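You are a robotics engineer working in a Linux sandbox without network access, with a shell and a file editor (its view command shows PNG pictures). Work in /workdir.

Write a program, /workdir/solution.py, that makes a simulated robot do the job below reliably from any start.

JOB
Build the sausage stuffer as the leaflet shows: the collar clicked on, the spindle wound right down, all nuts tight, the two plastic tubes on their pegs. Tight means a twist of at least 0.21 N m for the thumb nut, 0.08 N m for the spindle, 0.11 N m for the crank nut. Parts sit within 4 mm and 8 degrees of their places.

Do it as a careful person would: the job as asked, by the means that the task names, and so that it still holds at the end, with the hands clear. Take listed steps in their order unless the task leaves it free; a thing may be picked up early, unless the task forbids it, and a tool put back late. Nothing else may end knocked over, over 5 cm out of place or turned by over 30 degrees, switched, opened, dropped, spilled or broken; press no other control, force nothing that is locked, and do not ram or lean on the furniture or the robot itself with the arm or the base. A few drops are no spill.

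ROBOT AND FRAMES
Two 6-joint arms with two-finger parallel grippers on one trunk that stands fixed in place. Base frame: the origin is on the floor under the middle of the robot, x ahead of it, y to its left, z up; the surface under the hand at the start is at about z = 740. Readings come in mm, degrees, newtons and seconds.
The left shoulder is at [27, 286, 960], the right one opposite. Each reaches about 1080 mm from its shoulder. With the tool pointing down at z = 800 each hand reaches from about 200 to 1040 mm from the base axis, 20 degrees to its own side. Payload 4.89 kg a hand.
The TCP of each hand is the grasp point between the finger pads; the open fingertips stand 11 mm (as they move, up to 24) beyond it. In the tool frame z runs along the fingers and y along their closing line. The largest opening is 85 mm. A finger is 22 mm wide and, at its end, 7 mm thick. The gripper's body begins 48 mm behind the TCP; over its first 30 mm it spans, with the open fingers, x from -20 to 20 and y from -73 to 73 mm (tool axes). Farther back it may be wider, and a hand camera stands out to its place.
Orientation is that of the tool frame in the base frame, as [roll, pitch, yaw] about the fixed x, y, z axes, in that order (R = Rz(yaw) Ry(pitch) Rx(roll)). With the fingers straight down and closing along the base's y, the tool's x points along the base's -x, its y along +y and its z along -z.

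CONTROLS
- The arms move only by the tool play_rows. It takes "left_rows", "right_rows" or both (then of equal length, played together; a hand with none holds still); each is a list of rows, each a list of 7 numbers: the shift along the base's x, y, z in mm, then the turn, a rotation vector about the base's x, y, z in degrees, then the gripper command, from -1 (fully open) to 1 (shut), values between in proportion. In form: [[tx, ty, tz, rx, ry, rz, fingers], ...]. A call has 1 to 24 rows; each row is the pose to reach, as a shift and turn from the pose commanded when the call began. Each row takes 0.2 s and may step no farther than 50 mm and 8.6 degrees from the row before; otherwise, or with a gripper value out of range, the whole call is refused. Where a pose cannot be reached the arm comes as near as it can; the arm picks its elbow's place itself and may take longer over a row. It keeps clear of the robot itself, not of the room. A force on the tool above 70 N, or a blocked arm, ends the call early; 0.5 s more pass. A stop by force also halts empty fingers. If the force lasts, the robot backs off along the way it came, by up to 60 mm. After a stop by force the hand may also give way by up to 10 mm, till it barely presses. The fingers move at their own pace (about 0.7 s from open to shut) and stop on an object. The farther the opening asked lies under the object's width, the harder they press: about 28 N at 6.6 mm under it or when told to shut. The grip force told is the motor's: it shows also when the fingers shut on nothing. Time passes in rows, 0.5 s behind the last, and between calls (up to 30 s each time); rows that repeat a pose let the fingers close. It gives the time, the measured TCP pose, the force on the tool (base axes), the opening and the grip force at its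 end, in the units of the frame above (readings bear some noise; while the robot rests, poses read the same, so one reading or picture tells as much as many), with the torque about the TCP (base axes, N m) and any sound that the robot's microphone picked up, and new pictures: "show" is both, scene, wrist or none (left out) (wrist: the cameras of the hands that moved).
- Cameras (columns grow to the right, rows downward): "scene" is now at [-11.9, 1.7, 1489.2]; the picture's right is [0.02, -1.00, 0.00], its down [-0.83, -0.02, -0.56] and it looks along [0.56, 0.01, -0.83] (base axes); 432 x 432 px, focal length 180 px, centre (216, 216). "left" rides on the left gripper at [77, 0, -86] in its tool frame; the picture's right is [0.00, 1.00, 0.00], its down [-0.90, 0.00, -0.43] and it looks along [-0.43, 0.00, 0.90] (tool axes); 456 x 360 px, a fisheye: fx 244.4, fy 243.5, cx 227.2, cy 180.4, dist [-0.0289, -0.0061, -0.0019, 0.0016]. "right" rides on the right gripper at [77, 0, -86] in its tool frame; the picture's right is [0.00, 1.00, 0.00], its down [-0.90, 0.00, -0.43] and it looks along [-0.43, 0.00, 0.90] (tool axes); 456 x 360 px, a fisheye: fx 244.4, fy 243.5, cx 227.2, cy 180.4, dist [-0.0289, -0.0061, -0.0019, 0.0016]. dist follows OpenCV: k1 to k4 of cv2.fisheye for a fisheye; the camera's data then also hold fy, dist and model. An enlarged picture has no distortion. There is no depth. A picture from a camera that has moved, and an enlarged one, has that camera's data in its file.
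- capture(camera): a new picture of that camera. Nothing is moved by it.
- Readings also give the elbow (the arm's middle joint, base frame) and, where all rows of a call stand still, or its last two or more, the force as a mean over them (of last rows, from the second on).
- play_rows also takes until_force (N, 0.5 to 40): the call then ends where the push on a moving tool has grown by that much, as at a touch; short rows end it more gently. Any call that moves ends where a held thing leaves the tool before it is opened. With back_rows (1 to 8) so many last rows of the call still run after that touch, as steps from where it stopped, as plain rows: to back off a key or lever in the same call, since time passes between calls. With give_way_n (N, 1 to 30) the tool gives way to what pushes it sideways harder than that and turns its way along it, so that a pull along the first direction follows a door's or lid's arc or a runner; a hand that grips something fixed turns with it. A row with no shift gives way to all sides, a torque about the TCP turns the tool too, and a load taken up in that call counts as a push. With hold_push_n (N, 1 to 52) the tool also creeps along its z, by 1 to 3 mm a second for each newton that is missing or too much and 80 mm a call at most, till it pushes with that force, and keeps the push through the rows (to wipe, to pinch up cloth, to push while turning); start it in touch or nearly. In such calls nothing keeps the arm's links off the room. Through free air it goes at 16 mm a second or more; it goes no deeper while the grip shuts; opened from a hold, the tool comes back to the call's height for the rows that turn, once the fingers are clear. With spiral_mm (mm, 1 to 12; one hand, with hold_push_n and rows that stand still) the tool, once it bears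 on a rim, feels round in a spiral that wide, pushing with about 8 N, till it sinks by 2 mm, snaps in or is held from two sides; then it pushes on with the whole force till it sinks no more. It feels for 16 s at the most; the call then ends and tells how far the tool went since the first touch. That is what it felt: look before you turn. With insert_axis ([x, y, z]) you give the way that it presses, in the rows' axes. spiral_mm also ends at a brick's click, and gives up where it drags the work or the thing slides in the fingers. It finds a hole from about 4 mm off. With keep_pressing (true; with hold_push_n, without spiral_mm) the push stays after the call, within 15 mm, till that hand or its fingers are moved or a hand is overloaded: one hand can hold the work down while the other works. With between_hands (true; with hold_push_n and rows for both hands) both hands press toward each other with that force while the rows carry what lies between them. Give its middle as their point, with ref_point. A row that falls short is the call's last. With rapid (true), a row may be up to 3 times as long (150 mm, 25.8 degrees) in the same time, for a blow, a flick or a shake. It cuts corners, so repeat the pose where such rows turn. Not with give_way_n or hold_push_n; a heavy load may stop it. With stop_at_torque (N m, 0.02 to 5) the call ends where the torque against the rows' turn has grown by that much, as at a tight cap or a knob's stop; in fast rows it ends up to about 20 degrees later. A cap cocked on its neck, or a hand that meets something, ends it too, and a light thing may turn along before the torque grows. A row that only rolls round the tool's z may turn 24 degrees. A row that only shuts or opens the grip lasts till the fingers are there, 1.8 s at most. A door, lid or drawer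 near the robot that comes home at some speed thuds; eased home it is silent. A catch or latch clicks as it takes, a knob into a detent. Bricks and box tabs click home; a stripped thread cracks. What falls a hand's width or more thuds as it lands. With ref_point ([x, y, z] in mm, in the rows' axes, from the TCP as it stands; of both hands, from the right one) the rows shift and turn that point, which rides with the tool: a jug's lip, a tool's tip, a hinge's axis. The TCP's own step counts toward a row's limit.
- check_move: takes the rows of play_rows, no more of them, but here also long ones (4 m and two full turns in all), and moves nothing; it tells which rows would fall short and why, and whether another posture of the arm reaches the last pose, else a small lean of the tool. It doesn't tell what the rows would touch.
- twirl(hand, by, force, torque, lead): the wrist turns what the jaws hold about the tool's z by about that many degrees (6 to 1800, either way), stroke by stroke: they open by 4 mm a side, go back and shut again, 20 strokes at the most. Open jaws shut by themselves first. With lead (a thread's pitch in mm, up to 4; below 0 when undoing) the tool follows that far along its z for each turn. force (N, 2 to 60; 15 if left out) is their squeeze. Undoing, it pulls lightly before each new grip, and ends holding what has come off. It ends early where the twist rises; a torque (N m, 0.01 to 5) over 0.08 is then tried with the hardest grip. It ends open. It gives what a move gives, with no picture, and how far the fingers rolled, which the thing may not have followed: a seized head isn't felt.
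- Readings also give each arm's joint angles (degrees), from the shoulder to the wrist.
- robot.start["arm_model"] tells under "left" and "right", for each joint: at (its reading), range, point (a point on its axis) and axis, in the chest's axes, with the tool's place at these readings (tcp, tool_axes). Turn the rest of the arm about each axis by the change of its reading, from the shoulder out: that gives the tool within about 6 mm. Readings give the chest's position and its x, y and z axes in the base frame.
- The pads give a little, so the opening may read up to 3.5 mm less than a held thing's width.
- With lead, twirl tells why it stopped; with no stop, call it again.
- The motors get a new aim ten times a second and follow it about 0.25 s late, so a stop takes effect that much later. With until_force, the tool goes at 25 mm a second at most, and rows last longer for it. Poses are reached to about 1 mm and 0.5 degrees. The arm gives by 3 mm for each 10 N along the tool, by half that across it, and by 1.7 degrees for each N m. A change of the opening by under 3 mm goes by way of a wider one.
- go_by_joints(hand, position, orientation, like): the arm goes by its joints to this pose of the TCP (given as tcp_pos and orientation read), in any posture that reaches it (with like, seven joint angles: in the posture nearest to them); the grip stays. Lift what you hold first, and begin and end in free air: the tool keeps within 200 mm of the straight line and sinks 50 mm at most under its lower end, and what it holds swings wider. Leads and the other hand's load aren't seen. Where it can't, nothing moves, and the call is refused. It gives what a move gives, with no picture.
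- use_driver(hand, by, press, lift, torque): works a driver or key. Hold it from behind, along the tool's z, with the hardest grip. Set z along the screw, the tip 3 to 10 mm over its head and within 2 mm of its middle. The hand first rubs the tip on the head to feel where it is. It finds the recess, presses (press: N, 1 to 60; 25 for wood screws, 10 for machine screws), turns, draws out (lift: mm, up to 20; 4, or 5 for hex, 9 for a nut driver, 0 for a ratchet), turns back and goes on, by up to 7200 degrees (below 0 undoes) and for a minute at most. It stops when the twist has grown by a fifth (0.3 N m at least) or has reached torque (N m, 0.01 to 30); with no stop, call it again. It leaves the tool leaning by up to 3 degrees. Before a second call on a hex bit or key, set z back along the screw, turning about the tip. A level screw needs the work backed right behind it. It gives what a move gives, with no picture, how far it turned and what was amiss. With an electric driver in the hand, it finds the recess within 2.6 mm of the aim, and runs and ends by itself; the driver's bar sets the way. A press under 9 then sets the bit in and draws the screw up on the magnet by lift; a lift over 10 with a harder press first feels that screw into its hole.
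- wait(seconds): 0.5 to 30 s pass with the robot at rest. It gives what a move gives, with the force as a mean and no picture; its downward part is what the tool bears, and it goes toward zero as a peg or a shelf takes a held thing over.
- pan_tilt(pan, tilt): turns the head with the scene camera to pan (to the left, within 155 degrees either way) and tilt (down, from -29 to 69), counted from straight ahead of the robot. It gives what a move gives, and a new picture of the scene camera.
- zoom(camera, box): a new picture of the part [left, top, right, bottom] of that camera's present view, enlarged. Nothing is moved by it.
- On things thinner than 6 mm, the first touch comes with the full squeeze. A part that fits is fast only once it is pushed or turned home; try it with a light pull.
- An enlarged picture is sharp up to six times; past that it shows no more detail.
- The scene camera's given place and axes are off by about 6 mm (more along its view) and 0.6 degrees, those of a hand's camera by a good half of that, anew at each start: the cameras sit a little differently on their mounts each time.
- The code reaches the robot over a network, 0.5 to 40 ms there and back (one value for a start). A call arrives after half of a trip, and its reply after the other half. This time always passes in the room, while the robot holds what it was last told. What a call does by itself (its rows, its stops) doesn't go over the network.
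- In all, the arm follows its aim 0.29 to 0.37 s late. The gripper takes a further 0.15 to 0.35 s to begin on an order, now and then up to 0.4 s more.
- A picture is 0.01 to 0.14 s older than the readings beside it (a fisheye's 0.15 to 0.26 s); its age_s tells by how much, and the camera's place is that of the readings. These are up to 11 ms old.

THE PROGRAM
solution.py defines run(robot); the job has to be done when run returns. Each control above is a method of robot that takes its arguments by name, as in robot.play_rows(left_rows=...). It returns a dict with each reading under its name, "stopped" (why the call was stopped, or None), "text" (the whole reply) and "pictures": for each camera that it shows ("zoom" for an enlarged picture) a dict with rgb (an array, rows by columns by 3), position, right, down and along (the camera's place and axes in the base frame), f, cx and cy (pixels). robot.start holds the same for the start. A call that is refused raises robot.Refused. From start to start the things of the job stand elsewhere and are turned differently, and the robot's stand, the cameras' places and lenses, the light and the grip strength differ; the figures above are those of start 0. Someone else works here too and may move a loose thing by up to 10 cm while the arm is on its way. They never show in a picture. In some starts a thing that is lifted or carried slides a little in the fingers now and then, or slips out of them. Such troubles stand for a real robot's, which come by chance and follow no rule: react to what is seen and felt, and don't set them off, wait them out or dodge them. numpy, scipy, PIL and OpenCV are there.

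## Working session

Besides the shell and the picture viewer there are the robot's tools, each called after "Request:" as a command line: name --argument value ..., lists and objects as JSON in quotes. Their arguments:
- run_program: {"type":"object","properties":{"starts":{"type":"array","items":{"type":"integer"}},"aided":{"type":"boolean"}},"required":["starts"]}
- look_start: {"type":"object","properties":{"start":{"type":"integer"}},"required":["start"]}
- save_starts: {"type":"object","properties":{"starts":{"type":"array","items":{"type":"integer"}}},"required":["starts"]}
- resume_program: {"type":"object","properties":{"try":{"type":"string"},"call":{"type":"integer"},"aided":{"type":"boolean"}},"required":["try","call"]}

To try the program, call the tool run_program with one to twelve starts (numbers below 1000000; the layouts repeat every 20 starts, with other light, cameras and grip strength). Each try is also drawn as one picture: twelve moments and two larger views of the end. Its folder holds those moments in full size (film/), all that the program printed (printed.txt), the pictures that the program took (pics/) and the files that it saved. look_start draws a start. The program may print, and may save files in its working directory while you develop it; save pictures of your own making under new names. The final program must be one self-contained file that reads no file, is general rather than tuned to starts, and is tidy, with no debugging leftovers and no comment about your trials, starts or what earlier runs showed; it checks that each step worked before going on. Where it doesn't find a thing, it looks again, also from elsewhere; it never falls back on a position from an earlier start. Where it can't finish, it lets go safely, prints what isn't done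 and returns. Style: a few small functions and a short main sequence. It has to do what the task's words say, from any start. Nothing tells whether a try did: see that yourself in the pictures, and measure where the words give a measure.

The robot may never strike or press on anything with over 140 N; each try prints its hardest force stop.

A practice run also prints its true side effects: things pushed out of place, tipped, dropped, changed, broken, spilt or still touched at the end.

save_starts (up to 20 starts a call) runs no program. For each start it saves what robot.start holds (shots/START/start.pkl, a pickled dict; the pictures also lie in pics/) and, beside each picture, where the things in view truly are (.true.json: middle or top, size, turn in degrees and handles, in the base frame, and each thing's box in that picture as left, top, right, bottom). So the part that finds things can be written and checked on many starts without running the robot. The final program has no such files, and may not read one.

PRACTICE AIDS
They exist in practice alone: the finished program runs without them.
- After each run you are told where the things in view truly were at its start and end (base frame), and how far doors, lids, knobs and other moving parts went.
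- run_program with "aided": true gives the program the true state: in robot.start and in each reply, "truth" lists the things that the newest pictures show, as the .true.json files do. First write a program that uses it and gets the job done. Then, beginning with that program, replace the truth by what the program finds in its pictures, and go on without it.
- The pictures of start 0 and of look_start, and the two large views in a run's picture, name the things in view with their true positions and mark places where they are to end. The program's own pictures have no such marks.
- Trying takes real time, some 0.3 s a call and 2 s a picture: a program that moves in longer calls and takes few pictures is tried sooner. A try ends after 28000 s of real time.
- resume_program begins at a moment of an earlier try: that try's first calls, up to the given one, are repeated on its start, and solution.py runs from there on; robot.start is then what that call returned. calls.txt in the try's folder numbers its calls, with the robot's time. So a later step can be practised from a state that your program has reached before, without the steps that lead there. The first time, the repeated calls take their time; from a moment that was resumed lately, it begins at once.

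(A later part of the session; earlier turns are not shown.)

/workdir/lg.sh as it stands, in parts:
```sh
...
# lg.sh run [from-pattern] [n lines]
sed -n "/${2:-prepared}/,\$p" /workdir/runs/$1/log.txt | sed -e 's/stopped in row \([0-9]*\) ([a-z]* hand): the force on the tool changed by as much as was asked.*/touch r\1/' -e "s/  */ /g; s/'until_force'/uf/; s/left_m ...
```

```bash
cd /workdir; for r in runs/024_start* runs/022_start1; do echo == $r; grep -oE "^ *[0-9]+ +[0-9.]+ .{0,90}|heard: [a-z, ]+" $r/log.txt | grep -B1 "heard" | grep -v "^--" | cut -c1-140 | paste - - | tail -8; done
```

```text
== runs/024_start1
 297  519.6     8r [ 0.  0. -7.  0.  0.  0.] l {'until_force': 4} -> [ 665.9 -137.1  827.3] F [ 0.3  0	heard: snap stopped in row 
== runs/024_start14
 284  472.8     2r [0. 0. 0. 0. 0. 0.] l {'hold_push_n': 9, 'insert_axis': [-0.0, -0.0, -1.0], 'spiral	heard: snap stopped in row 
== runs/024_start15
 244  440.4     22r [ 105.7 -460.4   95.5    6.    -1.2   -9.3] l  -> [540.9 231.1 995.7] F [-0.6  0.1	heard: thud stopped in row 
 304  540.8     2r [0. 0. 0. 0. 0. 0.] l {'hold_push_n': 9, 'insert_axis': [-0.0, -0.0, -1.0], 'spiral	heard: snap stopped in row 
== runs/024_start17
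 312  523.8     8r [ 0.  0. -7.  0.  0.  0.] l {'until_force': 4} -> [521.9  31.2 824.8] F [ 0.3  0.1 	heard: snap stopped in row 
== runs/024_start2
 306  520.1     2r [0. 0. 0. 0. 0. 0.] l {'hold_push_n': 9, 'insert_axis': [-0.0, -0.0, -1.0], 'spiral	heard: snap stopped in row 
== runs/024_start3
 279  495.4     8r [ 0.  0. -7.  0.  0.  0.] l {'until_force': 4} -> [ 679.  -182.2  826.2] F [-0.2  1	heard: snap stopped in row 
== runs/024_start5
== runs/024_start7
 343  580.5     8r [ 0.  0. -7.  0.  0.  0.] l {'until_force': 4} -> [580.1  20.1 827.4] F [ 0.8 -0.1 	heard: snap stopped in row 
== runs/022_start1
 322  538.1     5r [  0.   0. -12.   0.   0.   0.] l {'until_force': 4.0} -> [ 661.8 -136.8  833.9] F 	heard: snap stopped in row 
```

```bash
cd /workdir; for s in 14 15 2 1; do echo == $s; grep -B7 -A12 "EXP start" runs/024_start$s/log.txt | sed "s/\[('piston.*//; s/left_mean force: /LM/; s/right_mean force: \[[^]]*\]//; s/the commanded pose now lies on the row's line, as far along as the tool got//g" | cut -c1-420; done
```

```text
== 14
 281  464.2 fit#83 check_load COLLAR sup 0.68 moved [-0.8 -0.1  1.   0.1 -0.7  0. ] at [ 565.8 -163.9  867.5] tilt 1.0
 282  465.5     2r [  0.9   0.3 -11.6   1.    0.1  -0.2] l  -> [ 567.2 -163.3  887. ] F [-0.6  0.5  0.3] w 26.8 29.0  
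 282  465.5 place [ 566.6 -163.1  794.4] final lean 1 misfit 0.4 0.2
 282  465.5 > feed
 283  467.6     7r [ 0.   0.  -9.3  0.   0.   0. ] l {'until_force': 4.0} -> [ 567.3 -163.4  881. ] F [ 0.9 -1.2  1.4] w 26.8 29.3 STOP stopped in row 7 (left hand): the force on the tool changed by as much as was asked;  stopped in row 7 (left hand): the force on the tool changed by as much as was asked; 
 284  472.8     2r [0. 0. 0. 0. 0. 0.] l {'hold_push_n': 9, 'insert_axis': [-0.0, -0.0, -1.0], 'spiral_mm': 4} -> [ 567.5 -163.   825.3] F [ 0.6  0.4 -0.4] w 26.8 28.9 STOP stopped in row 2 (left hand): it sank and bears again, or is held from two sides; the commanded pose is now the measured one LM[-0.21, 0.09, 1.65]  the left tool went since the first touch: [-0.2, 0.0, -0.7] heard: snap stopped in row 2 (left hand
 284  472.8 fed to 0.1
 285  472.8 EXP start [ 567.5 -163.   825.3] 26.8 
 285  472.8 EXP [{'name': 'stem collar', 'centre': [567.0, -162.0, 802.0], 'size': [27.0, 26.0, 14.0], 'yaw': -13.0, 'tilt': 0, 'foot_top_z': [795.0, 809.0]}]
 286  474.3     8r [ 0.  0. -7.  0.  0.  0.] l {'until_force': 4} -> [ 567.6 -163.   825.3] F [-1.1  0.1  0.6] w 26.8 29.6 STOP stopped in row 5 (left hand): the force on the tool changed by as much as was asked;  stopped in row 5 (left hand): the force on the tool changed by as much as was asked; 
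 287  474.3 EXP touch [ 567.6 -163.   825.3] 26.8 
 288  476.8     wait r {'seconds': 2} -> [ 400.  -519.7 1089.7] F [ 0.5 -0.6  0.2] w 85.3 0.0  LM[-0.02, -0.13, 0.17] 
 289  478.1     3r [0. 0. 8. 0. 0. 0.] l  -> [ 567.8 -162.6  832.3] F [-0.4  0.  -3.3] w 26.8 30.0  
 290  480.6     wait r {'seconds': 2} -> [ 400.  -519.7 1089.7] F [ 0.2 -0.2 -0.5] w 85.3 0.0  LM[0.02, -0.13, -2.5] 
 291  480.6 EXP pull after touch [ 567.8 -162.6  832.3] 26.8 
 292  482.6     7r [ 0.  0. -9.  0.  0.  0.] l {'until_force': 4} -> [ 568.1 -163.   825.3] F [ 0.2 -0.5 -1.1] w 26.8 29.4  
 293  485.3     10r [0. 0. 0. 0. 0. 0.] l {'hold_push_n': 15, 'insert_axis': [-0.0, -0.0, -1.0]} -> [ 568.3 -163.3  825.2] F [-3.4  3.3 13.8] w 26.8 29.7  LM[-2.25, 2.17, 11.25] 
 294  485.3 EXP 15N [ 568.3 -163.3  825.2] 26.8 
 295  487.8     wait r {'seconds': 2} -> [ 399.7 -519.5 1089.9] F [ 0.1 -0.7  0.5] w 85.3 0.1  LM[-2.74, 2.53, 13.55] 
 296  489.1     3r [0. 0. 8. 0. 0. 0.] l  -> [ 567.2 -163.   825.4] F [-0.1 -0.4 -1.8] w 26.8 29.4  
== 15
 301  532.4     1r [0.5 0.9 0.1 0.  0.  0. ] l  -> [ 569.2 -141.5  886.5] F [0.6 0.  0.2] w 26.9 34.7  
 302  533.3     1r [ 0.4  1.  -0.6  0.   0.   0. ] l  -> [ 569.5 -139.9  886. ] F [-0.1  0.7  0.7] w 26.9 33.8  
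 302  533.3 place [ 569.  -140.7  794.5] final lean 0 misfit 0.6 0.1
 302  533.3 > feed
 303  535.3     7r [ 0.   0.  -9.1  0.   0.   0. ] l {'until_force': 4.0} -> [ 569.1 -139.6  880.8] F [ 0.4 -0.2  1.3] w 26.9 34.3 STOP stopped in row 7 (left hand): the force on the tool changed by as much as was asked;  stopped in row 7 (left hand): the force on the tool changed by as much as was asked; 
 304  540.8     2r [0. 0. 0. 0. 0. 0.] l {'hold_push_n': 9, 'insert_axis': [-0.0, -0.0, -1.0], 'spiral_mm': 4} -> [ 569.9 -140.7  824.1] F [-0.4  0.5  0.4] w 26.9 34.5 STOP stopped in row 2 (left hand): it sank and bears again, or is held from two sides; the commanded pose is now the measured one LM[-0.26, -0.05, 2.65]  the left tool went since the first touch: [0.8, -0.8, -56.3] heard: snap stopped in row 2 (left ha
 304  540.8 fed to -0.3
 305  540.8 EXP start [ 569.9 -140.7  824.1] 26.9 
 305  540.8 EXP [{'name': 'stem collar', 'centre': [570.0, -141.0, 802.0], 'size': [27.0, 26.0, 14.0], 'yaw': 98.0, 'tilt': 0, 'foot_top_z': [795.0, 810.0]}]
 306  542.2     8r [ 0.  0. -7.  0.  0.  0.] l {'until_force': 4} -> [ 570.1 -140.8  824.1] F [ 0.9 -0.2  0.4] w 26.9 34.5 STOP stopped in row 4 (left hand): the force on the tool changed by as much as was asked;  stopped in row 4 (left hand): the force on the tool changed by as much as was asked; 
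 307  542.2 EXP touch [ 570.1 -140.8  824.1] 26.9 
 308  544.7     wait r {'seconds': 2} -> [ 400.4 -519.6 1089.5] F [-0.4  0.1 -0.8] w 85.2 0.1  LM[0.37, -0.14, 0.05] 
 309  546.0     3r [0. 0. 8. 0. 0. 0.] l  -> [ 570.3 -140.8  831.1] F [ 0.1 -0.3 -2.9] w 26.9 34.4  
 310  548.5     wait r {'seconds': 2} -> [ 400.5 -519.6 1089.5] F [ 0.2  0.3 -0.2] w 85.2 0.1  LM[-0.31, -0.13, -2.58] 
 311  548.5 EXP pull after touch [ 570.3 -140.8  831.1] 26.9 
 312  550.6     7r [ 0.  0. -9.  0.  0.  0.] l {'until_force': 4} -> [ 570.5 -140.9  823.9] F [0.2 0.6 2.5] w 26.9 34.2  
 313  553.5     10r [0. 0. 0. 0. 0. 0.] l {'hold_push_n': 15, 'insert_axis': [-0.0, -0.0, -1.0]} -> [ 570.5 -141.   823.9] F [-2.5  1.9 16.6] w 26.9 34.0  LM[-1.49, 0.7, 13.39] 
 314  553.5 EXP 15N [ 570.5 -141.   823.9] 26.9 
 315  556.0     wait r {'seconds': 2} -> [ 400.1 -519.5 1089.8] F [-0.6  0.2 -0.2] w 85.2 0.2  LM[-3.03, 2.64, 16.42] 
 316  557.3     3r [0. 0. 8. 0. 0. 0.] l  -> [ 570.2 -140.2  823.9] F [ 0.1 -0.3  0.4] w 26.9 34.3  
== 2
 303  511.6 fit#115 check_load COLLAR sup 0.69 moved [-0.4 -0.1  0.8 -0.4 -0.4 -0. ] at [498.7 -26.8 868.3] tilt 0.8
 304  512.9     2r [  0.2   0.6 -12.4  -0.    0.8  -0.1] l  -> [499.  -25.8 887.3] F [-0.1 -0.4  0.2] w 26.7 31.2  
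 304  512.9 place [498.5 -26.2 794.4] final lean 1 misfit 0.3 0.3
 304  512.9 > feed
 305  514.9     6r [ 0.   0.  -8.8  0.   0.   0. ] l {'until_force': 4.0} -> [500.2 -26.5 880.9] F [-0.5  0.1  0.6] w 26.7 31.4 STOP stopped in row 6 (left hand): the force on the tool changed by as much as was asked;  stopped in row 6 (left hand): the force on the tool changed by as much as was asked; 
 306  520.1     2r [0. 0. 0. 0. 0. 0.] l {'hold_push_n': 9, 'insert_axis': [-0.0, -0.0, -1.0], 'spiral_mm': 4} -> [499.8 -26.5 825.9] F [1.  0.2 1.6] w 26.7 31.3 STOP stopped in row 2 (left hand): it sank and bears again, or is held from two sides; the commanded pose is now the measured one LM[-0.1, 0.11, 1.49]  the left tool went since the first touch: [-0.1, 0.3, -0.6] heard: snap stopped in row 2 (left hand): it s
 306  520.1 fed to -0.1
 307  520.1 EXP start [499.8 -26.5 825.9] 26.7 
 307  520.1 EXP [{'name': 'stem collar', 'centre': [500.0, -27.0, 802.0], 'size': [27.0, 26.0, 14.0], 'yaw': -55.0, 'tilt': 0, 'foot_top_z': [795.0, 809.0]}]
 308  521.5     8r [ 0.  0. -7.  0.  0.  0.] l {'until_force': 4} -> [499.8 -26.5 825.9] F [-0.4  0.5  0.4] w 26.7 31.7 STOP stopped in row 4 (left hand): the force on the tool changed by as much as was asked;  stopped in row 4 (left hand): the force on the tool changed by as much as was asked; 
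 309  521.5 EXP touch [499.8 -26.5 825.9] 26.7 
 310  524.0     wait r {'seconds': 2} -> [ 398.4 -517.8 1088.8] F [ 0.3  0.3 -0.5] w 85.1 0.0  LM[0.12, 0.06, 0.21] 
 311  525.3     3r [0. 0. 8. 0. 0. 0.] l  -> [499.9 -25.8 833.3] F [ 0.   0.2 -3. ] w 26.7 30.9  
 312  527.8     wait r {'seconds': 2} -> [ 398.5 -517.8 1088.8] F [-0.3 -1.   0.8] w 85.1 0.1  LM[0.43, -0.8, -2.62] 
 313  527.8 EXP pull after touch [499.9 -25.8 833.3] 26.7 
 314  529.9     7r [ 0.  0. -9.  0.  0.  0.] l {'until_force': 4} -> [500.  -26.3 826. ] F [0.7 0.7 0.3] w 26.7 31.3  
 315  532.6     10r [0. 0. 0. 0. 0. 0.] l {'hold_push_n': 15, 'insert_axis': [-0.0, -0.0, -1.0]} -> [500.3 -26.5 825.9] F [-2.9  3.3 13.8] w 26.7 31.5  LM[-2.41, 2.0, 11.65] 
 316  532.6 EXP 15N [500.3 -26.5 825.9] 26.7 
 317  535.1     wait r {'seconds': 2} -> [ 398.2 -517.8 1088.9] F [ 0.  -0.2  0.4] w 85.1 0.1  LM[-2.66, 1.87, 13.67] 
 318  536.4     3r [0. 0. 8. 0. 0. 0.] l  -> [500.  -26.5 827.3] F [-0.4 -0.4 -3.1] w 26.7 31.0  
== 1
 292  511.4     1r [ 0.5 -0.5  0.8  0.   0.   0. ] l  -> [ 666.4 -137.4  888.2] F [-0.1 -0.4  0.1] w 26.8 27.2  
 292  511.4 place [ 665.9 -137.1  794.2] final lean 0 misfit 0.9 0.4
 292  511.4 > feed
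 293  513.4     7r [ 0.   0.  -9.5  0.   0.   0. ] l {'until_force': 4.0} -> [ 666.1 -137.8  878. ] F [-0.5 -1.2 -0.3] w 26.8 26.6  
 294  515.8     9r [  0.    0.  -41.8   0.    0.    0. ] l {'until_force': 4.0} -> [ 666.2 -137.5  836.6] F [ 0.5  0.1 -0.2] w 26.8 28.0  
 295  517.3     4r [ 0.   0.  -5.4  0.   0.   0. ] l {'until_force': 4.0} -> [ 666.4 -137.   831.2] F [ 0.5  0.2 -1.1] w 26.8 27.8  
 295  517.3 fed to 5.0
 296  517.3 EXP start [ 666.4 -137.   831.2] 26.8 
 296  517.3 EXP [{'name': 'stem collar', 'centre': [666.0, -137.0, 807.0], 'size': [27.0, 26.0, 14.0], 'yaw': -37.0, 'tilt': 2, 'foot_top_z': [799.0, 814.0]}]
 297  519.6     8r [ 0.  0. -7.  0.  0.  0.] l {'until_force': 4} -> [ 665.9 -137.1  827.3] F [ 0.3  0.2 -0.2] w 26.8 27.0 STOP stopped in row 8 (left hand): the force on the tool changed by as much as was asked;  heard: snap stopped in row 8 (left hand): the force on the tool changed by as much as was asked; 
 298  519.6 EXP touch [ 665.9 -137.1  827.3] 26.8 
 299  522.1     wait r {'seconds': 2} -> [ 399.7 -520.3 1088.5] F [ 1.   0.1 -0.1] w 85.4 0.1  LM[0.22, -0.01, -0.12] 
 300  523.4     3r [0. 0. 8. 0. 0. 0.] l  -> [ 665.9 -137.1  834.6] F [-0.9  0.4 -2.5] w 26.8 27.1  
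 301  525.9     wait r {'seconds': 2} -> [ 399.8 -520.3 1088.5] F [ 0.   0.8 -0.6] w 85.4 0.1  LM[-0.03, 0.07, -2.5] 
 302  525.9 EXP pull after touch [ 665.9 -137.1  834.6] 26.8 
 303  528.0     7r [ 0.  0. -9.  0.  0.  0.] l {'until_force': 4} -> [ 666.  -137.1  827.3] F [ 0.2  0.4 -0.4] w 26.8 27.4  
 304  530.6     10r [0. 0. 0. 0. 0. 0.] l {'hold_push_n': 15, 'insert_axis': [-0.0, -0.0, -1.0]} -> [ 666.4 -137.2  827. ] F [-2.5  1.1 12.4] w 26.8 28.0  LM[-2.24, 2.11, 11.16] 
 305  530.6 EXP 15N [ 666.4 -137.2  827. ] 26.8 
 306  533.1     wait r {'seconds': 2} -> [ 399.4 -520.2 1088.7] F [ 0.  -0.1 -0.5] w 85.4 0.0  LM[-2.2, 1.81, 12.2] 
 307  534.4     3r [0. 0. 8. 0. 0. 0.] l  -> [ 665.9 -137.4  827.1] F [ 0.3 -0.5 -1.7] w 26.8 27.9  
```

```bash
cd /workdir; nproc; free -m; cat lg.sh; ./lg.sh runs/024_start5 "locate fork" 150 210
```

```text
2
               total        used        free      shared  buff/cache   available
Mem:            3987         281        3801          13          56        3706
Swap:              0           0           0
#!/bin/bash
# lg.sh run [from-pattern] [n lines]
sed -n "/${2:-prepared}/,\$p" /workdir/runs/$1/log.txt | sed -e 's/stopped in row \([0-9]*\) ([a-z]* hand): the force on the tool changed by as much as was asked.*/touch r\1/' -e "s/  */ /g; s/'until_force'/uf/; s/left_mean force: [^]]*] right_mean force: [^]]*]//; s/'hold_push_n'/push/; s/'insert_axis': [^]]*]//" | cut -c1-${4:-330} | head -${3:-200}sed: can't read /workdir/runs/runs/024_start5/log.txt: No such file or directory
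```

```bash
cd /workdir; cat src/c_vision.py src/d_finding.py
```

```text
# ---------------------------------------------------------------- measuring in pictures

def camera_pose(picture):
    axes = np.column_stack([picture["right"], picture["down"], picture["along"]])
    return pose_of(picture["position"], Rotation.from_matrix(axes).as_matrix())


class View:
    """An undistorted picture with its camera. `screens` are shapes that may stand in its way."""

    def __init__(self, picture, error=np.zeros(7), screens=()):
        self.picture, self.rgb, self.screens = picture, picture["rgb"], list(screens)
        self.centre = np.array([picture["cx"], picture["cy"]]) - 0.25
        self.correct(error)
        smooth = cv2.GaussianBlur(np.log(self.rgb.astype(np.float32) + 50), (0, 0), 0.8)
        self.slopes = [cv2.Sobel(smooth, cv2.CV_32F, *order, scale=1 / 8) for order in ((1, 0), (0, 1))]

    def correct(self, error):
        """Allows for the camera's error: a shift, a turn and a change of focal length in percent."""
        self.pose = camera_pose(self.picture) @ nudged(np.eye(4), error[:6])
        self.eye, self.f = self.pose[:3, 3], self.picture["f"] * (1 + error[6] / 100)

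    def project(self, points):
        local = (points - self.eye) @ self.pose[:3, :3]
        return self.centre + self.f * local[..., :2] / np.maximum(local[..., 2:], 1)

    def frames(self, pixels):
        return ((pixels > 3) & (pixels < np.array(self.rgb.shape[1::-1]) - 4)).all(-1)

    def shows(self, points, shapes):
        """Which points lie in the picture and are hidden by none of the (model, pose) shapes."""
        seen = self.frames(self.project(points))
        for model, pose in [*shapes, *self.screens]:
            if seen.any():
                seen[seen] = ~model.hides(pose, points[seen], self.eye)
        return seen

    def covered(self, shapes):
        """Which pixels the shapes cover."""
        covered = np.zeros(self.rgb.shape[:2], bool)
        for solid, pose in ((solid, pose) for model, pose in shapes for solid in model.solids):
            points = apply(pose @ solid.at, solid.skin)
            pixels = self.project(points)
            framed = self.frames(pixels)
            if framed.any():
                dots = np.zeros(covered.shape, np.uint8)
                dots[tuple(np.rint(pixels[framed, ::-1]).astype(int).T)] = 1
                grain = solid.spacing * self.f / np.median(norm(points[framed] - self.eye, axis=1))
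                covered |= cv2.dilate(dots, np.ones((2 * int(0.7 * grain) + 3,) * 2, np.uint8)) > 0
        return covered

    def normals(self, points, tangents):
        along = unit(self.project(points + 0.1 * tangents) - self.project(points))
        return np.stack([-along[..., 1], along[..., 0]], -1)

    def edge_strength(self, pixels, normals):
        """How strongly the picture changes across, and not along, lines with these normals."""
        gx, gy = (cv2.remap(slope, pixels.astype(np.float32), None, cv2.INTER_LINEAR) for slope in self.slopes)
        nx, ny = normals[:, None, None, 0], normals[:, None, None, 1]
        return np.maximum(norm(gx * nx + gy * ny, axis=-1) - norm(gy * nx - gx * ny, axis=-1), 0)

    def find_edges(self, points, tangents, reach):
        """For each point: the way that moves it across its edge, the way to the edge found (mm), and its weight."""
        pixels, normals = self.project(points), self.normals(points, tangents)
        local = (points - self.eye) @ self.pose[:3, :3]
        scale = local[:, 2] / self.f
        reach = max(reach / scale.mean(), 1.2)
        offsets = np.arange(-int(2.2 * reach) - 2, int(2.2 * reach) + 3)
        strength = self.edge_strength(pixels[:, None] + offsets[:, None] * normals[:, None], normals)
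        before, here, after = strength[:, :-2], strength[:, 1:-1], strength[:, 2:]
        merit = np.where((here > before) & (here >= after), here ** 2 / (here ** 2 + EDGE ** 2), 0)
        best = np.arange(len(points)), (merit * np.exp(-0.5 * (offsets[1:-1] / reach) ** 2)).argmax(1)
        fraction = 0.5 * (before - after)[best] / np.minimum((before - 2 * here + after)[best], -1e-9)
        gap = offsets[1:-1][best[1]] + fraction.clip(-0.5, 0.5)
        across = at_height(normals, -(normals * local[:, :2]).sum(1) / local[:, 2]) @ self.pose[:3, :3].T
        return across, gap * scale, merit[best] / (1 + (gap / reach) ** 2) ** 2


EDGE = 0.014
FREE = np.array([30, 30, 30, 30, 30, 30.0])
LEVEL = np.array([30, 30, 30, 0.01, 0.01, 30.0])


def visible_contour(model, pose, view, others=(), most=600):
    """The model's edge points that the view shows, in the model's own frame."""
    points, tangents = model.contour(pose, view.eye)
    chosen = np.flatnonzero(view.frames(view.project(points)))
    chosen = chosen[::len(chosen) // (2 * most) + 1]
    chosen = chosen[view.shows(points[chosen], [(model, pose), *others])]
    return apply(inv(pose), points[chosen]), tangents[chosen] @ pose[:3, :3]


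def visible_contours(model, pose, views, others=()):
    contours = [(view, *visible_contour(model, pose, view, others)) for view in views]
    return [contour for contour in contours if len(contour[1]) > 8]


def lever(points, across, pivot):
    """How a small shift (mm) and turn about the pivot (degrees) move the points across their edges."""
    return np.hstack([across, np.radians(np.cross(points - pivot, across))])


def fit(model, pose, views, others=(), slack=FREE, reaches=(3, 1.5, 0.8, 0.4), axes=np.eye(3)):
    """Moves a model onto the edges in the views; `slack` is how far it may stray along and about `axes`.

    Returns its pose and the share of its edges that were found.
    """
    start, support = pose, 0.0
    both = np.kron(np.eye(2), axes)
    stiffness = both @ np.diag(1 / slack ** 2) @ both.T
    for reach in reaches:
        contours = visible_contours(model, pose, views, others)
        for _ in range(3 if contours else 0):
            matrix, pull, weights = stiffness.copy(), stiffness @ step_to(pose, start), []
            for view, points, tangents in contours:
                points = apply(pose, points)
                across, gap, weight = view.find_edges(points, tangents @ pose[:3, :3].T, reach)
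                rows = lever(points, across, pose[:3, 3])
                matrix += rows.T * weight @ rows / reach ** 2
                pull += rows.T @ (weight * gap) / reach ** 2
                weights.append(weight)
            pose = nudged(pose, np.linalg.solve(matrix + 0.02 * np.eye(6) / reach ** 2, pull))
            support = np.concatenate(weights).mean()
    return pose, support


def calibrate(model, pose, views, slack=LEVEL):
    """Fits a thing's pose together with the error of the camera that took the views. Returns both."""
    start, error = pose, np.zeros(7)
    stiffness = 10 * np.diag(1 / np.r_[slack, 3, 3, 6, 0.4, 0.4, 0.4, 0.3] ** 2)
    for reach in (8, 5, 3, 2, 1, 0.7, 0.5):
        contours = visible_contours(model, pose, views)
        for _ in range(4):
            matrix, pull = stiffness.copy(), stiffness @ np.r_[step_to(pose, start), -error]
            for view, points, tangents in contours:
                points = apply(pose, points)
                across, gap, weight = view.find_edges(points, tangents @ pose[:3, :3].T, reach)
                local, sideways = apply(inv(view.pose), points), across @ view.pose[:3, :3]
                rows = np.column_stack([lever(points, across, pose[:3, 3]), -lever(local, sideways, 0),
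                                        (local * sideways)[:, :2].sum(1) / 100])
                matrix += rows.T * weight @ rows / reach ** 2
                pull += rows.T @ (weight * gap) / reach ** 2
            step = np.linalg.solve(matrix, pull)
            pose, error = nudged(pose, step[:6]), error + step[6:]
            for view in views:
                view.correct(error)
    return pose, error


# ---------------------------------------------------------------- finding things

MATERIALS = {  # mean and spread of brightness, redness and yellowness, against the table's white
    "white": ((-0.1, 0.02, 0.03), (0.28, 0.05, 0.06)), "wood": ((-0.4, 0.2, 0.32), (0.25, 0.05, 0.07)),
    "red": ((-0.85, 0.75, 0.1), (0.4, 0.25, 0.13)), "brass": ((-0.6, 0.3, 0.75), (0.5, 0.15, 0.2)),
    "blue": ((-0.75, -0.3, -0.35), (0.35, 0.14, 0.14)), "black": ((-1.35, 0.1, 0.12), (0.38, 0.12, 0.15)),
    "steel": ((-0.45, 0.07, 0.09), (0.45, 0.1, 0.14))}
DIRECTIONS = 8


def edge_clues(view):
    """For each direction, how much each pixel looks like a sharp edge that runs that way."""
    (gx, gy), edges = view.slopes, []
    for way in np.arange(DIRECTIONS) * np.pi / DIRECTIONS:
        nx, ny = np.float32([np.cos(way), np.sin(way)])
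        across, along = (np.sqrt(cv2.transform(slope * slope, np.ones((1, 3))))
                         for slope in (gx * nx + gy * ny, gy * nx - gx * ny))
        strength = np.maximum(across - along, 0)
        sharp = np.maximum(strength - 0.9 * cv2.GaussianBlur(strength, (0, 0), 2), 0) ** 2
        edges.append(cv2.GaussianBlur(sharp / (sharp + SHARP ** 2), (0, 0), 0.9))
    return 4 * (np.array(edges) - 0.5 * np.mean(edges, 0) - 0.12)


def colour_clues(rgb, white, bare):
    """For each material, how much more each pixel looks like it than like its surroundings."""
    def tones(picture):
        r, g, b = np.log((picture + np.float32(8)) / np.float32(white + 8)).transpose(2, 0, 1)
        return (r + g + b) / 3, r - g, g - b

    def likeness(mean, spread):
        return (1 + sum(((t - m) / s) ** 2 for t, m, s in zip(tone, mean, spread)) / 8) ** -5 / np.prod(spread)

    tone = tones(cv2.GaussianBlur(rgb, (0, 0), 0.7))
    around = cv2.resize(cv2.medianBlur(cv2.resize(rgb, None, fx=0.2, fy=0.2), 21), rgb.shape[1::-1])
    odds = {name: likeness(*material) for name, material in MATERIALS.items()}
    odds["steel"] = 0.7 * odds["steel"] + 0.25 * odds["white"] + 0.05 * odds["wood"]
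    usual = (0.4 * likeness(tones(around), (0.25, 0.05, 0.06)) + 0.5 * np.where(bare, odds["white"], odds["wood"])
             + 0.04 * sum(odds.values()))
    return 0.5 * np.log(np.array(list(odds.values())) / usual).clip(-2, 2).astype("f")


SHARP = 0.007


class Clues:
    """What speaks for and against an edge of each direction, and for each material, in each pixel of a view."""

    def __init__(self, view, white, grounds=(), shapes=()):
        self.view = view
        self.maps = np.concatenate([edge_clues(view), colour_clues(view.rgb, white, ~view.covered(grounds))])
        self.maps[:, [0, -1]] = self.maps[:, :, [0, -1]] = 0
        self.explain([*view.screens, *shapes])
        for ground in grounds:
            self.explain_edges(*ground)

    def explain(self, shapes):
        """Blanks what known things cover."""
        self.maps[:, self.view.covered(shapes)] = 0

    def explain_edges(self, model, pose):
        """Blanks the edges of a known thing on which others may stand."""
        points, tangents = visible_contour(model, pose, self.view, most=3000)
        points, tangents = apply(pose, points), tangents @ pose[:3, :3].T
        ends = np.rint(np.stack([self.view.project(points + way * tangents) for way in (-2, 2)], 1)).astype("i")
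        directions = self.directions(points, tangents)
        for way, edges in enumerate(self.maps[:DIRECTIONS]):
            near = list(ends[(directions - way + 1) % DIRECTIONS < 3])
            edges[(cv2.polylines(np.zeros(edges.shape, np.uint8), near, False, 1, 3) > 0) & (edges > 0)] = 0

    def directions(self, points, tangents):
        normals = self.view.normals(points, tangents)
        return np.rint(np.arctan2(normals[:, 1], normals[:, 0]) / np.pi * DIRECTIONS).astype(int) % DIRECTIONS

    def rate(self, model, poses, count):
        """How well the model fits the picture at each of some poses that are much alike."""
        view, typical = self.view, poses[len(poses) // 2]
        sight = unit(apply(inv(typical), view.eye) - model.middle)
        points, tangents, materials = sketch(model, tuple(np.rint(4 * sight)), count)
        directions = self.directions(apply(typical, points[:len(tangents)]), tangents @ typical[:3, :3].T)
        shares = np.bincount(directions)[directions] ** -0.6
        weights = np.r_[shares / shares.sum(), np.full(len(materials), 1 / len(materials))].astype("f")
        lens = np.array([[view.f, 0, view.centre[0] + 0.5], [0, view.f, view.centre[1] + 0.5], [0, 0, 1]])
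        matrices = (lens @ inv(view.pose)[:3] @ poses).astype("f").transpose(1, 0, 2)
        u, v, depth = matrices @ at_height(points, 1).T.astype("f")
        height, width = self.maps.shape[1:]
        column, row = (u / depth).clip(0, width - 1).astype("i"), (v / depth).clip(0, height - 1).astype("i")
        return self.maps.take((np.r_[directions, materials] * height + row) * width + column) @ weights


@functools.cache
def sketch(model, sight, count):
    """Some edge points with their directions and some surface points with their materials, seen from one side."""
    sight = unit(np.array(sight))
    eye = model.middle + 500 * sight

    def spread_out(points):
        chosen = np.random.default_rng(0).permutation(len(points))[:600]
        chosen = chosen[~model.hides(np.eye(4), points[chosen], eye)]
        cells = np.rint(np.cross(points[chosen], sight) / (1 + model.radius / 20))
        return chosen[np.sort(np.unique(cells, axis=0, return_index=True)[1])]

    points, tangents = model.contour(np.eye(4), eye)
    edge, skin = spread_out(points)[:count], spread_out(model.skin)[:count // 2]
    materials = [DIRECTIONS + list(MATERIALS).index(colour) for colour in model.colours[skin]]
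    return np.vstack([points[edge], model.skin[skin]]), tangents[edge], materials


def rate(model, poses, clues, count=120):
    return sum(clue.rate(model, poses, count) for clue in clues) / len(clues)


def coloured(model, pose, views, others, white):
    """Whether the views show the model's colours where it would be; steel mirrors anything and doesn't count."""
    votes, dyed = [0], np.flatnonzero(model.colours != "steel")
    for view in views if len(dyed) else ():
        chosen = dyed[::len(dyed) // 600 + 1]
        chosen = chosen[view.shows(apply(pose, model.skin[chosen]), [(model, pose), *others])]
        columns, rows = np.rint(view.project(apply(pose, model.skin[chosen]))).astype(int).T
        materials = [list(MATERIALS).index(colour) for colour in model.colours[chosen]]
        votes += list(colour_clues(view.rgb, white, True)[materials, rows, columns])
    return np.mean(votes) > -0.75


def resting(model, attitude):
    """The pose of a model in this attitude with its middle over the origin and its lowest point at its level."""
    return shift(*-apply(attitude, model.middle)[:2], -apply(attitude, model.skin)[:, 2].min()) @ attitude


def scan(model, attitudes, low, high, levels, clues, grain=4, count=8):
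    """The best places between two corners for a model that stands on one of the levels in one of the attitudes."""
    found = []
    tiles = [np.array_split(np.arange(a, b, grain), int((b - a) / 170) + 1) for a, b in zip(low, high)]
    for attitude in attitudes:
        rest = resting(model, attitude)
        for xs, ys in itertools.product(*tiles):
            places = np.stack(np.meshgrid(xs, ys, levels), -1).reshape(-1, 3)
            poses = np.tile(rest, (len(places), 1, 1))
            poses[:, :3, 3] += places
            likely = np.sort(np.argsort(rate(model, poses, clues, 14))[-len(poses) // 25:])
            poses, places = poses[likely], places[likely]
            scores = rate(model, poses, clues)
            for _ in range(2):
                best = scores.argmax()
                found.append((scores[best], poses[best].copy()))
                scores[np.abs(places - places[best]).max(1) < 17] = -9
    kept = []
    for _, pose in sorted(found, key=lambda entry: -entry[0]):
        if len(kept) < count and all(np.abs(apply(pose - other, model.skin[::50])).max() > 15 for other in kept):
            kept.append(pose)
    return kept


def climb(model, pose, clues, slack=np.array([3, 3, 3, 10, 10, 10])):
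    """Improves a pose by trying ever smaller changes. Returns its score and the pose."""
    random = np.random.default_rng(0)
    slack = slack * np.repeat([1, min(1, 25 / model.radius)], 3)
    for size in (1, 1, 1, 0.7, 0.7, 0.5, 0.3, 0.2):
        steps = size * slack * random.normal(size=(201, 6))
        steps[100] = 0
        poses = np.tile(pose, (len(steps), 1, 1))
        poses[:, :3, :3] = Rotation.from_rotvec(steps[:, 3:], degrees=True).as_matrix() @ pose[:3, :3]
        poses[:, :3, 3] += steps[:, :3] + (pose - poses)[:, :3, :3] @ model.middle
        scores = rate(model, poses, clues)
        pose = poses[scores.argmax()]
    return scores.max(), pose


def best_turn(detail, pose, views, others, angles):
    """The pose turned about its z so that a small detail of the thing lies on the most edges."""
    def evidence(turned):
        return sum((view.find_edges(apply(turned, points), tangents @ turned[:3, :3].T, 1)[2] - 0.3).sum()
                   for view, points, tangents in visible_contours(detail, turned, views, others))

    return max((pose @ turn("z", a) for a in angles), key=evidence)
```

```bash
cd /workdir; ./lg.sh 024_start5 "locate fork" 170 200; cat dev.py; cat dev/logger.py 2>/dev/null | head -120; ls dev
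```

```text
 120 212.6 > locate fork
 122 217.0 15r [126.2 211.4 -0.4 0. -0.1 -69.8] l -> [596.2 184.5 933. ] F [0.7 0.3 0.3] w 39.8 0.0 
 125 221.3 18r [-14.8 -33.9 0.1 0.2 0.4 89.7] l -> [581.3 151.6 933.8] F [-0.1 -0.7 -0.1] w 39.8 0.1 
 126 221.3 fit#39 measure FORK sup 0.79 moved [ 0.5 -0.5 -1.8 -0.1 -0.1 -0.1] at [607.1 160. 746.4] tilt 0.2
 126 221.3 > take fork
 126 221.3 > approach fork
 128 224.9 9r [ 26. 8.1 -87.8 -3.7 21.4 -18.6] l -> [607.1 159.2 845.6] F [ 0.6 -0.1 -0.2] w 72.8 0.1 
 128 224.9 grip cost 0.0 lean 0 open 73 back 35 room 12 left
 129 224.9 fit#40 take FORK sup 0.86 moved [ 0. 0. 0. -0. 0.1 0. ] at [607.1 160. 746.4] tilt 0.3
 129 224.9 fit#41 take FORK sup 0.75 moved [-0. 0. 0.2 -0. -0. -0. ] at [607.1 160. 746.6] tilt 0.2
 130 227.5 9r [ 0.1 0.7 -34.4 0.2 0.3 0.1] l {uf: 4.0} -> [608.6 161.1 811.8] F [-0.1 0.8 -0.9] w 72.8 0.0 
 131 229.1 2r [0. 0. 0. 0. 0. 0.] l -> [608.6 161. 811.8] F [0.8 0.1 0.9] w 58.5 29.5 
 131 229.1 > put
 131 229.1 > hover
 132 230.6 4r [ 0. 0. 30. 0. 0. 0.] l -> [608.4 161.2 841.2] F [ 0.7 -0.2 -0.2] w 58.5 28.9 
 134 232.7 18r [ -73.1 -186.1 17.8 -0.1 -0.3 -1.2] l -> [ 605.1 150.4 1001.5] F [-0.1 0.2 -0.1] w 53.2 0.1 STOP stopped in row 7 (left hand): the held thing left the tool; the commanded pose is now th
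 134 232.7 TROUBLE hover it has slipped out of the fingers
 134 232.7 > recover
 134 232.7 > locate fork
 136 237.4 20r [ 4.3 58.7 -13.8 -15.2 -13.6 -96.1] l -> [609.6 210.1 987.5] F [ 0. -0.2 -0.6] w 50.0 0.1 
 139 241.1 15r [-59.1 -34.1 0.2 -0.2 -0.5 69.8] l -> [552.3 174.9 988.4] F [ 0.6 0. -0.7] w 50.0 0.0 
 142 244.9 15r [ 9.1 -65.5 -0.7 -0.2 0.3 69.9] l -> [560.4 109.5 986.1] F [ 0.2 0. -0.4] w 50.0 0.1 
 143 244.9 fit#42 find FORK sup 0.71 moved [-0.4 -0.1 -0.4 0.1 -1.3 0.6] at [611.5 160. 762.2] tilt 103.0
 143 244.9 SEARCH fork [603.6 150.5 749.8] 130 -> [611.5 160. 762.2]
 145 251.3 20r [ 68.8 75.8 -74.3 -1.1 -4.3 -112.3] l -> [629.1 185.1 912.5] F [-0.7 0.2 0.7] w 50.0 0.1 
 148 255.6 18r [-14.7 -35.1 -0.7 0.1 -0.5 90. ] l -> [614.2 150.4 912.3] F [-0.4 -0.2 0. ] w 50.0 0.0 
 149 255.6 fit#43 measure FORK sup 0.71 moved [ 0.4 0. -0.3 0. -0. 0.2] at [611.8 160. 761.9] tilt 103.0
 149 255.6 > take fork
 149 255.6 > approach fork
 151 260.7 11r [ 54.6 10.3 -108.1 -6.9 34.7 -19.5] l -> [668. 161.2 804.2] F [-0.1 0.3 0.2] w 73.1 0.0 
 151 260.7 grip cost 6.0 lean 13 open 73 back 35 room 12 left
 152 260.7 fit#44 take FORK sup 0.83 moved [-0.3 -0. 0. -0. 0. -0.1] at [611.6 160. 761.9] tilt 103.0
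 152 260.7 fit#45 take FORK sup 0.64 moved [-0.4 0. 0.1 0. -0.2 -0.1] at [611.4 160.1 762. ] tilt 102.8
 153 263.6 10r [ -7.5 -0.6 -33.8 0.1 -0.3 -0.2] l {uf: 4.0} -> [661.6 160.1 771.1] F [-1. 0.6 -0.2] w 73.1 0.0 
 154 265.2 2r [0. 0. 0. 0. 0. 0.] l -> [662.4 160.5 774.5] F [1. 0.5 7.8] w 50.3 0.6 
 154 265.2 TROUBLE take the fingers missed it
 154 265.2 > recover
 155 267.3 2r [0. 0. 0. 0. 0. 0.] l -> [662.3 160.5 774.6] F [ 0.1 0.3 -0.9] w 57.3 0.0 
 156 268.5 3r [ 7.7 0.1 34.1 0. 0. 0. ] l -> [669.1 160.6 805. ] F [-0.6 0.7 -0.7] w 57.3 0.0 
 156 268.5 > locate fork
 158 272.4 16r [-39.9 24.9 106.7 -20.6 -30.5 -67.7] l -> [628. 186.5 910.2] F [ 0.1 -0.8 -0.1] w 57.3 0.1 
 161 276.7 18r [-13.6 -36.4 1.5 -0.3 -0.1 90.2] l -> [615. 148.9 912.6] F [-0.1 1. 0.5] w 57.3 0.0 
 162 276.7 fit#46 measure FORK sup 0.72 moved [ 0.1 -0.3 -0.4 0.1 0.1 0. ] at [611.5 159.7 761.5] tilt 102.9
 162 276.7 > take fork
 162 276.7 > approach fork
 164 282.5 13r [ 66.6 11.5 -113.5 -9.2 49.2 -18.8] l -> [681.9 160. 799. ] F [ 0.3 -0.3 -0.4] w 73.3 0.2 
 164 282.5 grip cost 6.0 lean 28 open 73 back 35 room 12 left
 165 282.5 fit#47 take FORK sup 0.86 moved [-0.3 -0. 0. -0. -0.1 -0.1] at [611.2 159.7 761.6] tilt 102.8
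 165 282.5 fit#48 take FORK sup 0.69 moved [-0.2 0. 0.1 -0. -0.1 -0. ] at [611.2 159.7 761.6] tilt 102.7
 166 285.1 9r [-16.9 0.3 -30.7 -0. 0.2 -0.2] l {uf: 4.0} -> [664.4 161. 768.6] F [-0.3 0.4 0.2] w 73.3 0.0 
 167 286.7 2r [0. 0. 0. 0. 0. 0.] l -> [664.9 160.8 770.3] F [-1.1 -2.2 5.2] w 58.8 29.7 
 167 286.7 > put
 167 286.7 > hover
 168 288.2 4r [ 0. 0. 30. 0. 0. 0.] l -> [665.5 161.4 799. ] F [-0.6 0.1 0.6] w 58.8 29.1 
 170 290.3 7r [ 48.9 -4.2 -7.8 0. -13.1 -0.4] l -> [714.1 157.8 789.9] F [-0.6 0.2 0.1] w 58.8 28.9 
 171 290.3 fit#49 check_load FORK sup 0.74 moved [ 1.4 0.1 -1.5 -0.1 0.1 -0. ] at [662.8 157.9 771.1] tilt 89.7
 172 291.4 2r [ 1.2 -0.6 -13.5 -0.3 0.3 -0.1] l -> [714.9 156.9 776.5] F [-0.4 -0.3 0.2] w 58.8 28.8 
 173 292.2 1r [ 0.5 0.4 -0.4 0. 0. 0. ] l -> [715. 157. 776.6] F [-0.5 -0.5 0.3] w 58.8 29.1 
 174 293.0 1r [ 0.4 0.3 -0.5 0. 0. 0. ] l -> [715.8 157. 775.6] F [1.2 0.2 0.6] w 58.8 29.4 
 174 293.0 place [664. 157.2 749. ] ASIDE 11 lean 15 misfit 0.5 0.4
 174 293.0 > feed
 175 295.1 6r [ 0. 0. -8.5 0. 0. 0. ] l {uf: 4.0} -> [717.1 157. 769.6] F [ 0.3 -0.5 0.9] w 58.8 30.3 STOP touch r6
 175 295.1 fed to 2.5
 176 296.3 2r [0. 0. 0. 0. 0. 0.] l -> [717.1 157.1 769.6] F [ 0.6 0.6 -0.3] w 65.9 0.0 
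 177 297.5 3r [ 9.2 0.1 33.8 0. 0. 0. ] l -> [725.5 157.5 803.9] F [ 0. 0.2 -0.5] w 65.9 0.1 
 177 297.5 > locate fork
 179 301.4 16r [-43.7 24.5 101.1 -21.8 -32.9 -65. ] l -> [681.9 182.1 904.5] F [ 0.5 0.5 -0.2] w 65.9 0.0 
 182 305.7 18r [-13.9 -35.9 0.5 -0. -0. 89.7] l -> [667.3 145.7 905. ] F [ 0.1 -0.2 -0.1] w 65.9 0.1 
 183 305.7 fit#50 measure FORK sup 0.78 moved [ 2.4 -0.3 -0.4 -0.1 -0.1 0. ] at [666.3 157. 748.5] tilt 89.9
 183 305.7 > take fork
 183 305.7 > approach fork
 185 311.1 11r [ 58.9 11.4 -104.2 -7.4 36.4 -21.4] l -> [726.1 157.8 801.6] F [ 0.9 -0.4 -1.1] w 72.7 0.0 
 185 311.1 grip cost 6.0 lean 15 open 73 back 35 room 12 left
 186 311.1 fit#51 take FORK sup 0.79 moved [-0.2 0. 0. 0. -0.2 0.1] at [666.1 157. 748.5] tilt 89.7
 186 311.1 fit#52 take FORK sup 0.68 moved [-0.2 0.1 0.1 0. -0.2 0.1] at [666.2 157.1 748.6] tilt 89.7
 187 313.9 10r [ -9.1 -0.6 -34.3 0.4 -0.2 0.1] l {uf: 4.0} -> [718.3 156.1 767.1] F [1.1 0.5 0.2] w 72.7 0.1 
 188 315.5 2r [0. 0. 0. 0. 0. 0.] l -> [718.5 156. 769.3] F [0.8 0.6 3.6] w 58.9 29.4 
 188 315.5 > put
 188 315.5 > hover
 189 317.0 4r [ 0. 0. 30. 0. 0. 0.] l -> [718.3 156.3 796.6] F [-0.4 0.1 -0.4] w 58.9 29.1 
 191 318.9 6r [-1.9 0.9 -5.3 -0. 0.3 -0. ] l -> [716. 157.3 792. ] F [0.2 0.6 0.7] w 58.9 29.2 
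 192 318.9 fit#53 check_load FORK sup 0.72 moved [ 1.7 0.2 -1.2 -0.4 0.4 0. ] at [662.3 157.5 772.9] tilt 90.1
 193 320.0 2r [ 1.6 -0.3 -15. 0. 0. 0. ] l -> [716.9 157.2 777.2] F [-0.3 -0.3 -1.4] w 58.9 28.8 
 194 320.8 1r [ 0.7 -0.2 -0.2 0. 0. 0. ] l -> [718.1 157.3 776. ] F [ 0.1 -0.4 0. ] w 58.9 29.2 
 195 321.6 1r [-0.5 -0.3 1. 0. 0. 0. ] l -> [718.1 156.3 777.1] F [-0.5 -0.4 0. ] w 58.9 29.2 
 196 322.4 1r [-0.5 0.7 -0.1 0. 0. 0. ] l -> [717.2 157.3 777.1] F [ 0.2 -0.3 -0.4] w 58.9 28.8 
 196 322.4 place [664. 157.2 749. ] ASIDE 11 lean 15 misfit 0.5 0.2
 196 322.4 > feed
 197 324.4 7r [ 0. 0. -9.1 0. 0. 0. ] l {uf: 4.0} -> [716.8 157.5 769.5] F [0.6 0.9 3.9] w 58.9 28.9 
 198 325.5 3r [ 0. 0. -3.9 0. 0. 0. ] l {uf: 4.0} -> [716.8 157.5 769.5] F [-0.7 -0.8 -0.1] w 58.9 29.8 STOP touch r3
 198 325.5 fed to 1.5
 199 327.3 2r [0. 0. 0. 0. 0. 0.] l -> [716.8 157.5 769.5] F [0.1 0.4 0.1] w 66.0 0.0 
 200 328.5 3r [ 8.9 0. 33.9 0. 0. 0. ] l -> [725.1 158.2 803.7] F [-0.4 -1.4 -0.1] w 66.0 0.1 
 200 328.5 > locate fork
 202 332.4 16r [-43.3 23.8 101.3 -21.6 -32.3 -65.1] l -> [683.1 180.3 904.4] F [-0.8 0. 0.1] w 66.0 0.1 
 205 336.8 18r [-15.1 -34.1 0.6 -0.1 -0.2 89.8] l -> [666.5 147. 905.5] F [ 1.1 -0.1 0.7] w 66.0 0.0 
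 206 336.8 fit#54 measure FORK sup 0.76 moved [ 0.4 0.5 -1.1 -0.2 -0.2 -0.4] at [664.3 157.8 747.9] tilt 89.8
 206 336.8 > take fork
 206 336.8 > approach fork
 208 342.1 11r [ 57.6 10.5 -105.2 -7.3 36.5 -22.2] l -> [725.1 157.3 799.7] F [ 0.3 -0.4 -0.4] w 73.0 0.2 
 208 342.1 grip cost 6.0 lean 15 open 73 back 35 room 12 left
 209 342.1 fit#55 take FORK sup 0.82 moved [-0.2 0. 0. 0. -0.2 0.1] at [664.1 157.8 747.9] tilt 89.6
 209 342.1 fit#56 take FORK sup 0.69 moved [-0.1 0. 0.1 0. -0.1 0.1] at [664.2 157.8 748. ] tilt 89.7
 210 344.9 10r [-10.1 0.3 -33.1 -0. -0.1 0.2] l {uf: 4.0} -> [715.7 157. 766.9] F [0.4 0.7 0.5] w 73.0 0.0 
 211 346.5 2r [0. 0. 0. 0. 0. 0.] l -> [715.2 157.2 769.4] F [-0.1 1.4 5.3] w 59.3 26.5 
 211 346.5 > put
 211 346.5 > hover
 212 348.0 4r [ 0. 0. 30. 0. 0. 0.] l -> [714.8 157.3 796.2] F [-0.1 0.3 0.1] w 59.3 26.6 
 214 350.0 6r [ 0.3 -0.1 -4.1 0.2 0.2 0. ] l -> [715.3 157.2 791.9] F [-0.7 0.5 -1.3] w 59.3 26.9 
 215 350.0 fit#57 check_load FORK sup 0.65 moved [ 2.3 -1. -0.7 1. -0.5 -0.9] at [662.3 156.2 771.9] tilt 89.3
 216 351.1 2r [ 1.9 -0.3 -14.6 0.9 0.7 -1.1] l -> [717.6 157. 777.6] F [-0.4 0.6 0.5] w 59.3 26.5 
 216 351.1 place [664. 157.2 749. ] ASIDE 11 lean 16 misfit 0.3 0.2
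 216 351.1 > feed
 217 353.1 7r [ 0. 0. -9.5 0. 0. 0. ] l {uf: 4.0} -> [716.8 157.4 769.9] F [-1.6 -0.1 2.9] w 59.3 26.2 
 218 354.2 3r [ 0. 0. -4.3 0. 0. 0. ] l {uf: 4.0} -> [716.9 157.5 770. ] F [ 0.3 -0.4 0.4] w 59.3 26.1 STOP touch r3
 218 354.2 fed to 1.8
 219 355.8 2r [0. 0. 0. 0. 0. 0.] l -> [716.9 157.4 770. ] F [ 0.1 0. -0.1] w 66.0 0.2 
 220 357.0 3r [ 9.4 -0.6 33.7 0. 0. 0. ] l -> [725.5 156.2 803. ] F [-0.3 0.2 -0.2] w 66.0 0.1 
 220 357.0 > locate fork
 222 360.9 16r [-43.7 25.8 102. -23.1 -32.4 -64.2] l -> [682.9 181.4 905.2] F [-0.3 0.1 0.3] w 66.0 0.1 
 225 365.4 19r [-14.9 -35.2 -0.2 -0.4 -0.1 90. ] l -> [668.2 147.3 904.9] F [ 0.3 -0.6 0.4] w 66.0 0.0 
 226 365.4 fit#58 measure FORK sup 0.75 moved [ 0.3 0.1 0.1 0.1 -0. 0.2] at [664.2 157.3 749.1] tilt 90.0
 226 365.4 > take fork
 226 365.4 > approach fork
 228 370.6 11r [ 56. 10.1 -103.6 -7.1 36.8 -21.4] l -> [723.6 157.6 801.6] F [-1.5 -1.2 -0.8] w 73.2 0.0 
 228 370.6 grip cost 6.0 lean 15 open 73 back 35 room 12 left
 229 370.6 fit#59 take FORK sup 0.84 moved [ 0.1 0. 0. 0. -0.2 0.1] at [664.3 157.3 749.1] tilt 89.8
 229 370.6 fit#60 take FORK sup 0.67 moved [ 0. -0. 0. 0.1 -0.1 0.1] at [664.3 157.3 749.1] tilt 89.9
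 230 373.2 9r [ -8.5 -0.2 -34.1 -0. -0.3 0.1] l {uf: 4.0} -> [715.3 156.7 767.2] F [ 0.9 -0.2 -0.2] w 72.7 0.2 
 231 374.8 2r [0. 0. 0. 0. 0. 0.] l -> [715.6 156.4 769.4] F [-1.6 -2.4 4.6] w 58.7 26.0 
 231 374.8 > put
 231 374.8 > hover
 232 376.3 4r [ 0. 0. 30. 0. 0. 0.] l -> [715.3 157.5 796.7] F [ 0.2 0.8 -0.7] w 58.7 26.6 
 234 378.2 6r [ 0. -0.3 -5.5 -0.1 -0. -0.2] l -> [715.3 157.5 791.5] F [-0.5 0.2 0.7] w 58.7 26.1 
 235 378.2 fit#61 check_load FORK sup 0.75 moved [ 1.2 0.5 -0.9 -0.2 0.1 0.5] at [663. 157.9 772.4] tilt 90.1
 236 379.3 2r [ 1. -0.7 -14.5 0. 0. 0. ] l -> [716.4 156.6 776.9] F [ 0.1 -0.3 -0.2] w 58.7 26.1 
 236 379.3 place [664. 157.2 749. ] ASIDE 11 lean 15 misfit 0.2 0.3
 236 379.3 > feed
 237 381.2 6r [ 0. 0. -8.9 0. 0. 0. ] l {uf: 4.0} -> [717.2 156.2 769.4] F [0.4 0.4 0.2] w 58.7 26.4 STOP touch r6
 237 381.2 fed to 1.4
 238 382.5 2r [0. 0. 0. 0. 0. 0.] l -> [717.2 156.2 769.4] F [-0.5 -0.1 0. ] w 66.0 0.0 
 239 383.6 3r [ 9.1 -0. 33.8 0. 0. 0. ] l -> [725.4 155.9 803.2] F [-0.4 0. 0.2] w 66.0 0.1 
 239 383.6 FAILED fork [128.9 183. -6.8] tilt 90.0 171s cpu 18
 239 383.6 > finish
 241 388.8 22r [-325.4 364.1 286.6 -0.1 -15. -0.2] l -> [ 400.3 519.5 1088.9] F [0. 0.5 0.1] w 66.0 0.0 
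#!/usr/bin/env python3
"""dev.py [first=K] [last=K] [skip=(..)] [resume=RUN] [extra=file]: instrumented solution.py"""
import sys,glob,pickle,base64,zlib
import numpy as np
from scipy.spatial.transform import Rotation
opt=dict(a.split('=') for a in sys.argv[1:]); resume=opt.pop('resume',None); extra=opt.pop('extra',None)
opt={k:eval(v) for k,v in opt.items()}
if resume:
    s=pickle.load(open(f'/workdir/runs/{resume}/snaps.pkl','rb'))[opt['first']]; st=s['start']; mount={}
    for n in ('left','right'):
        T=np.eye(4); T[:3,3]=st[n+'_tcp_pos']; T[:3,:3]=Rotation.from_euler('xyz',st[n+'_orientation'],degrees=True).as_matrix()
        p=st['pictures'][n]; C=np.eye(4); C[:3,3]=p['position']; C[:3,:3]=Rotation.from_matrix(np.column_stack([p['right'],p['down'],p['along']])).as_matrix()
        mount[n]=np.linalg.inv(T)@C
    opt.update(state=s['state'],arm_model=st['arm_model'],mount=mount,lens=st['pictures'],call=s['n']); print('resume at call',s['n'])
text=''.join(open(f).read() for f in sorted(glob.glob('/workdir/src/*.py')))
if extra: text+='\n\n'+open(extra).read()
text+=f'\n\nimport pickle,base64,zlib\nOPT=pickle.loads(zlib.decompress(base64.b64decode({base64.b64encode(zlib.compress(pickle.dumps(opt)))!r})))\n'+open('/workdir/dev/log.py').read()
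open('/workdir/solution.py','w').write(text); compile(text,'solution.py','exec'); print(len(text.splitlines()),'lines')
cal2.pkl
cams2.pkl
cams2f.pkl
cams3.pkl
colours.pkl
e1.py
e2.py
e3.py
e4.py
ed.py
found0.pkl
found10.pkl
frames.pkl
jointfit.py
leaf.pkl
lib0.py
log.py
par.sh
set.pkl
shapes.py
show.py
t_base.py
t_parts.py
t_plan.py
tools.py
wrap.py
x1.py
x2.py
```

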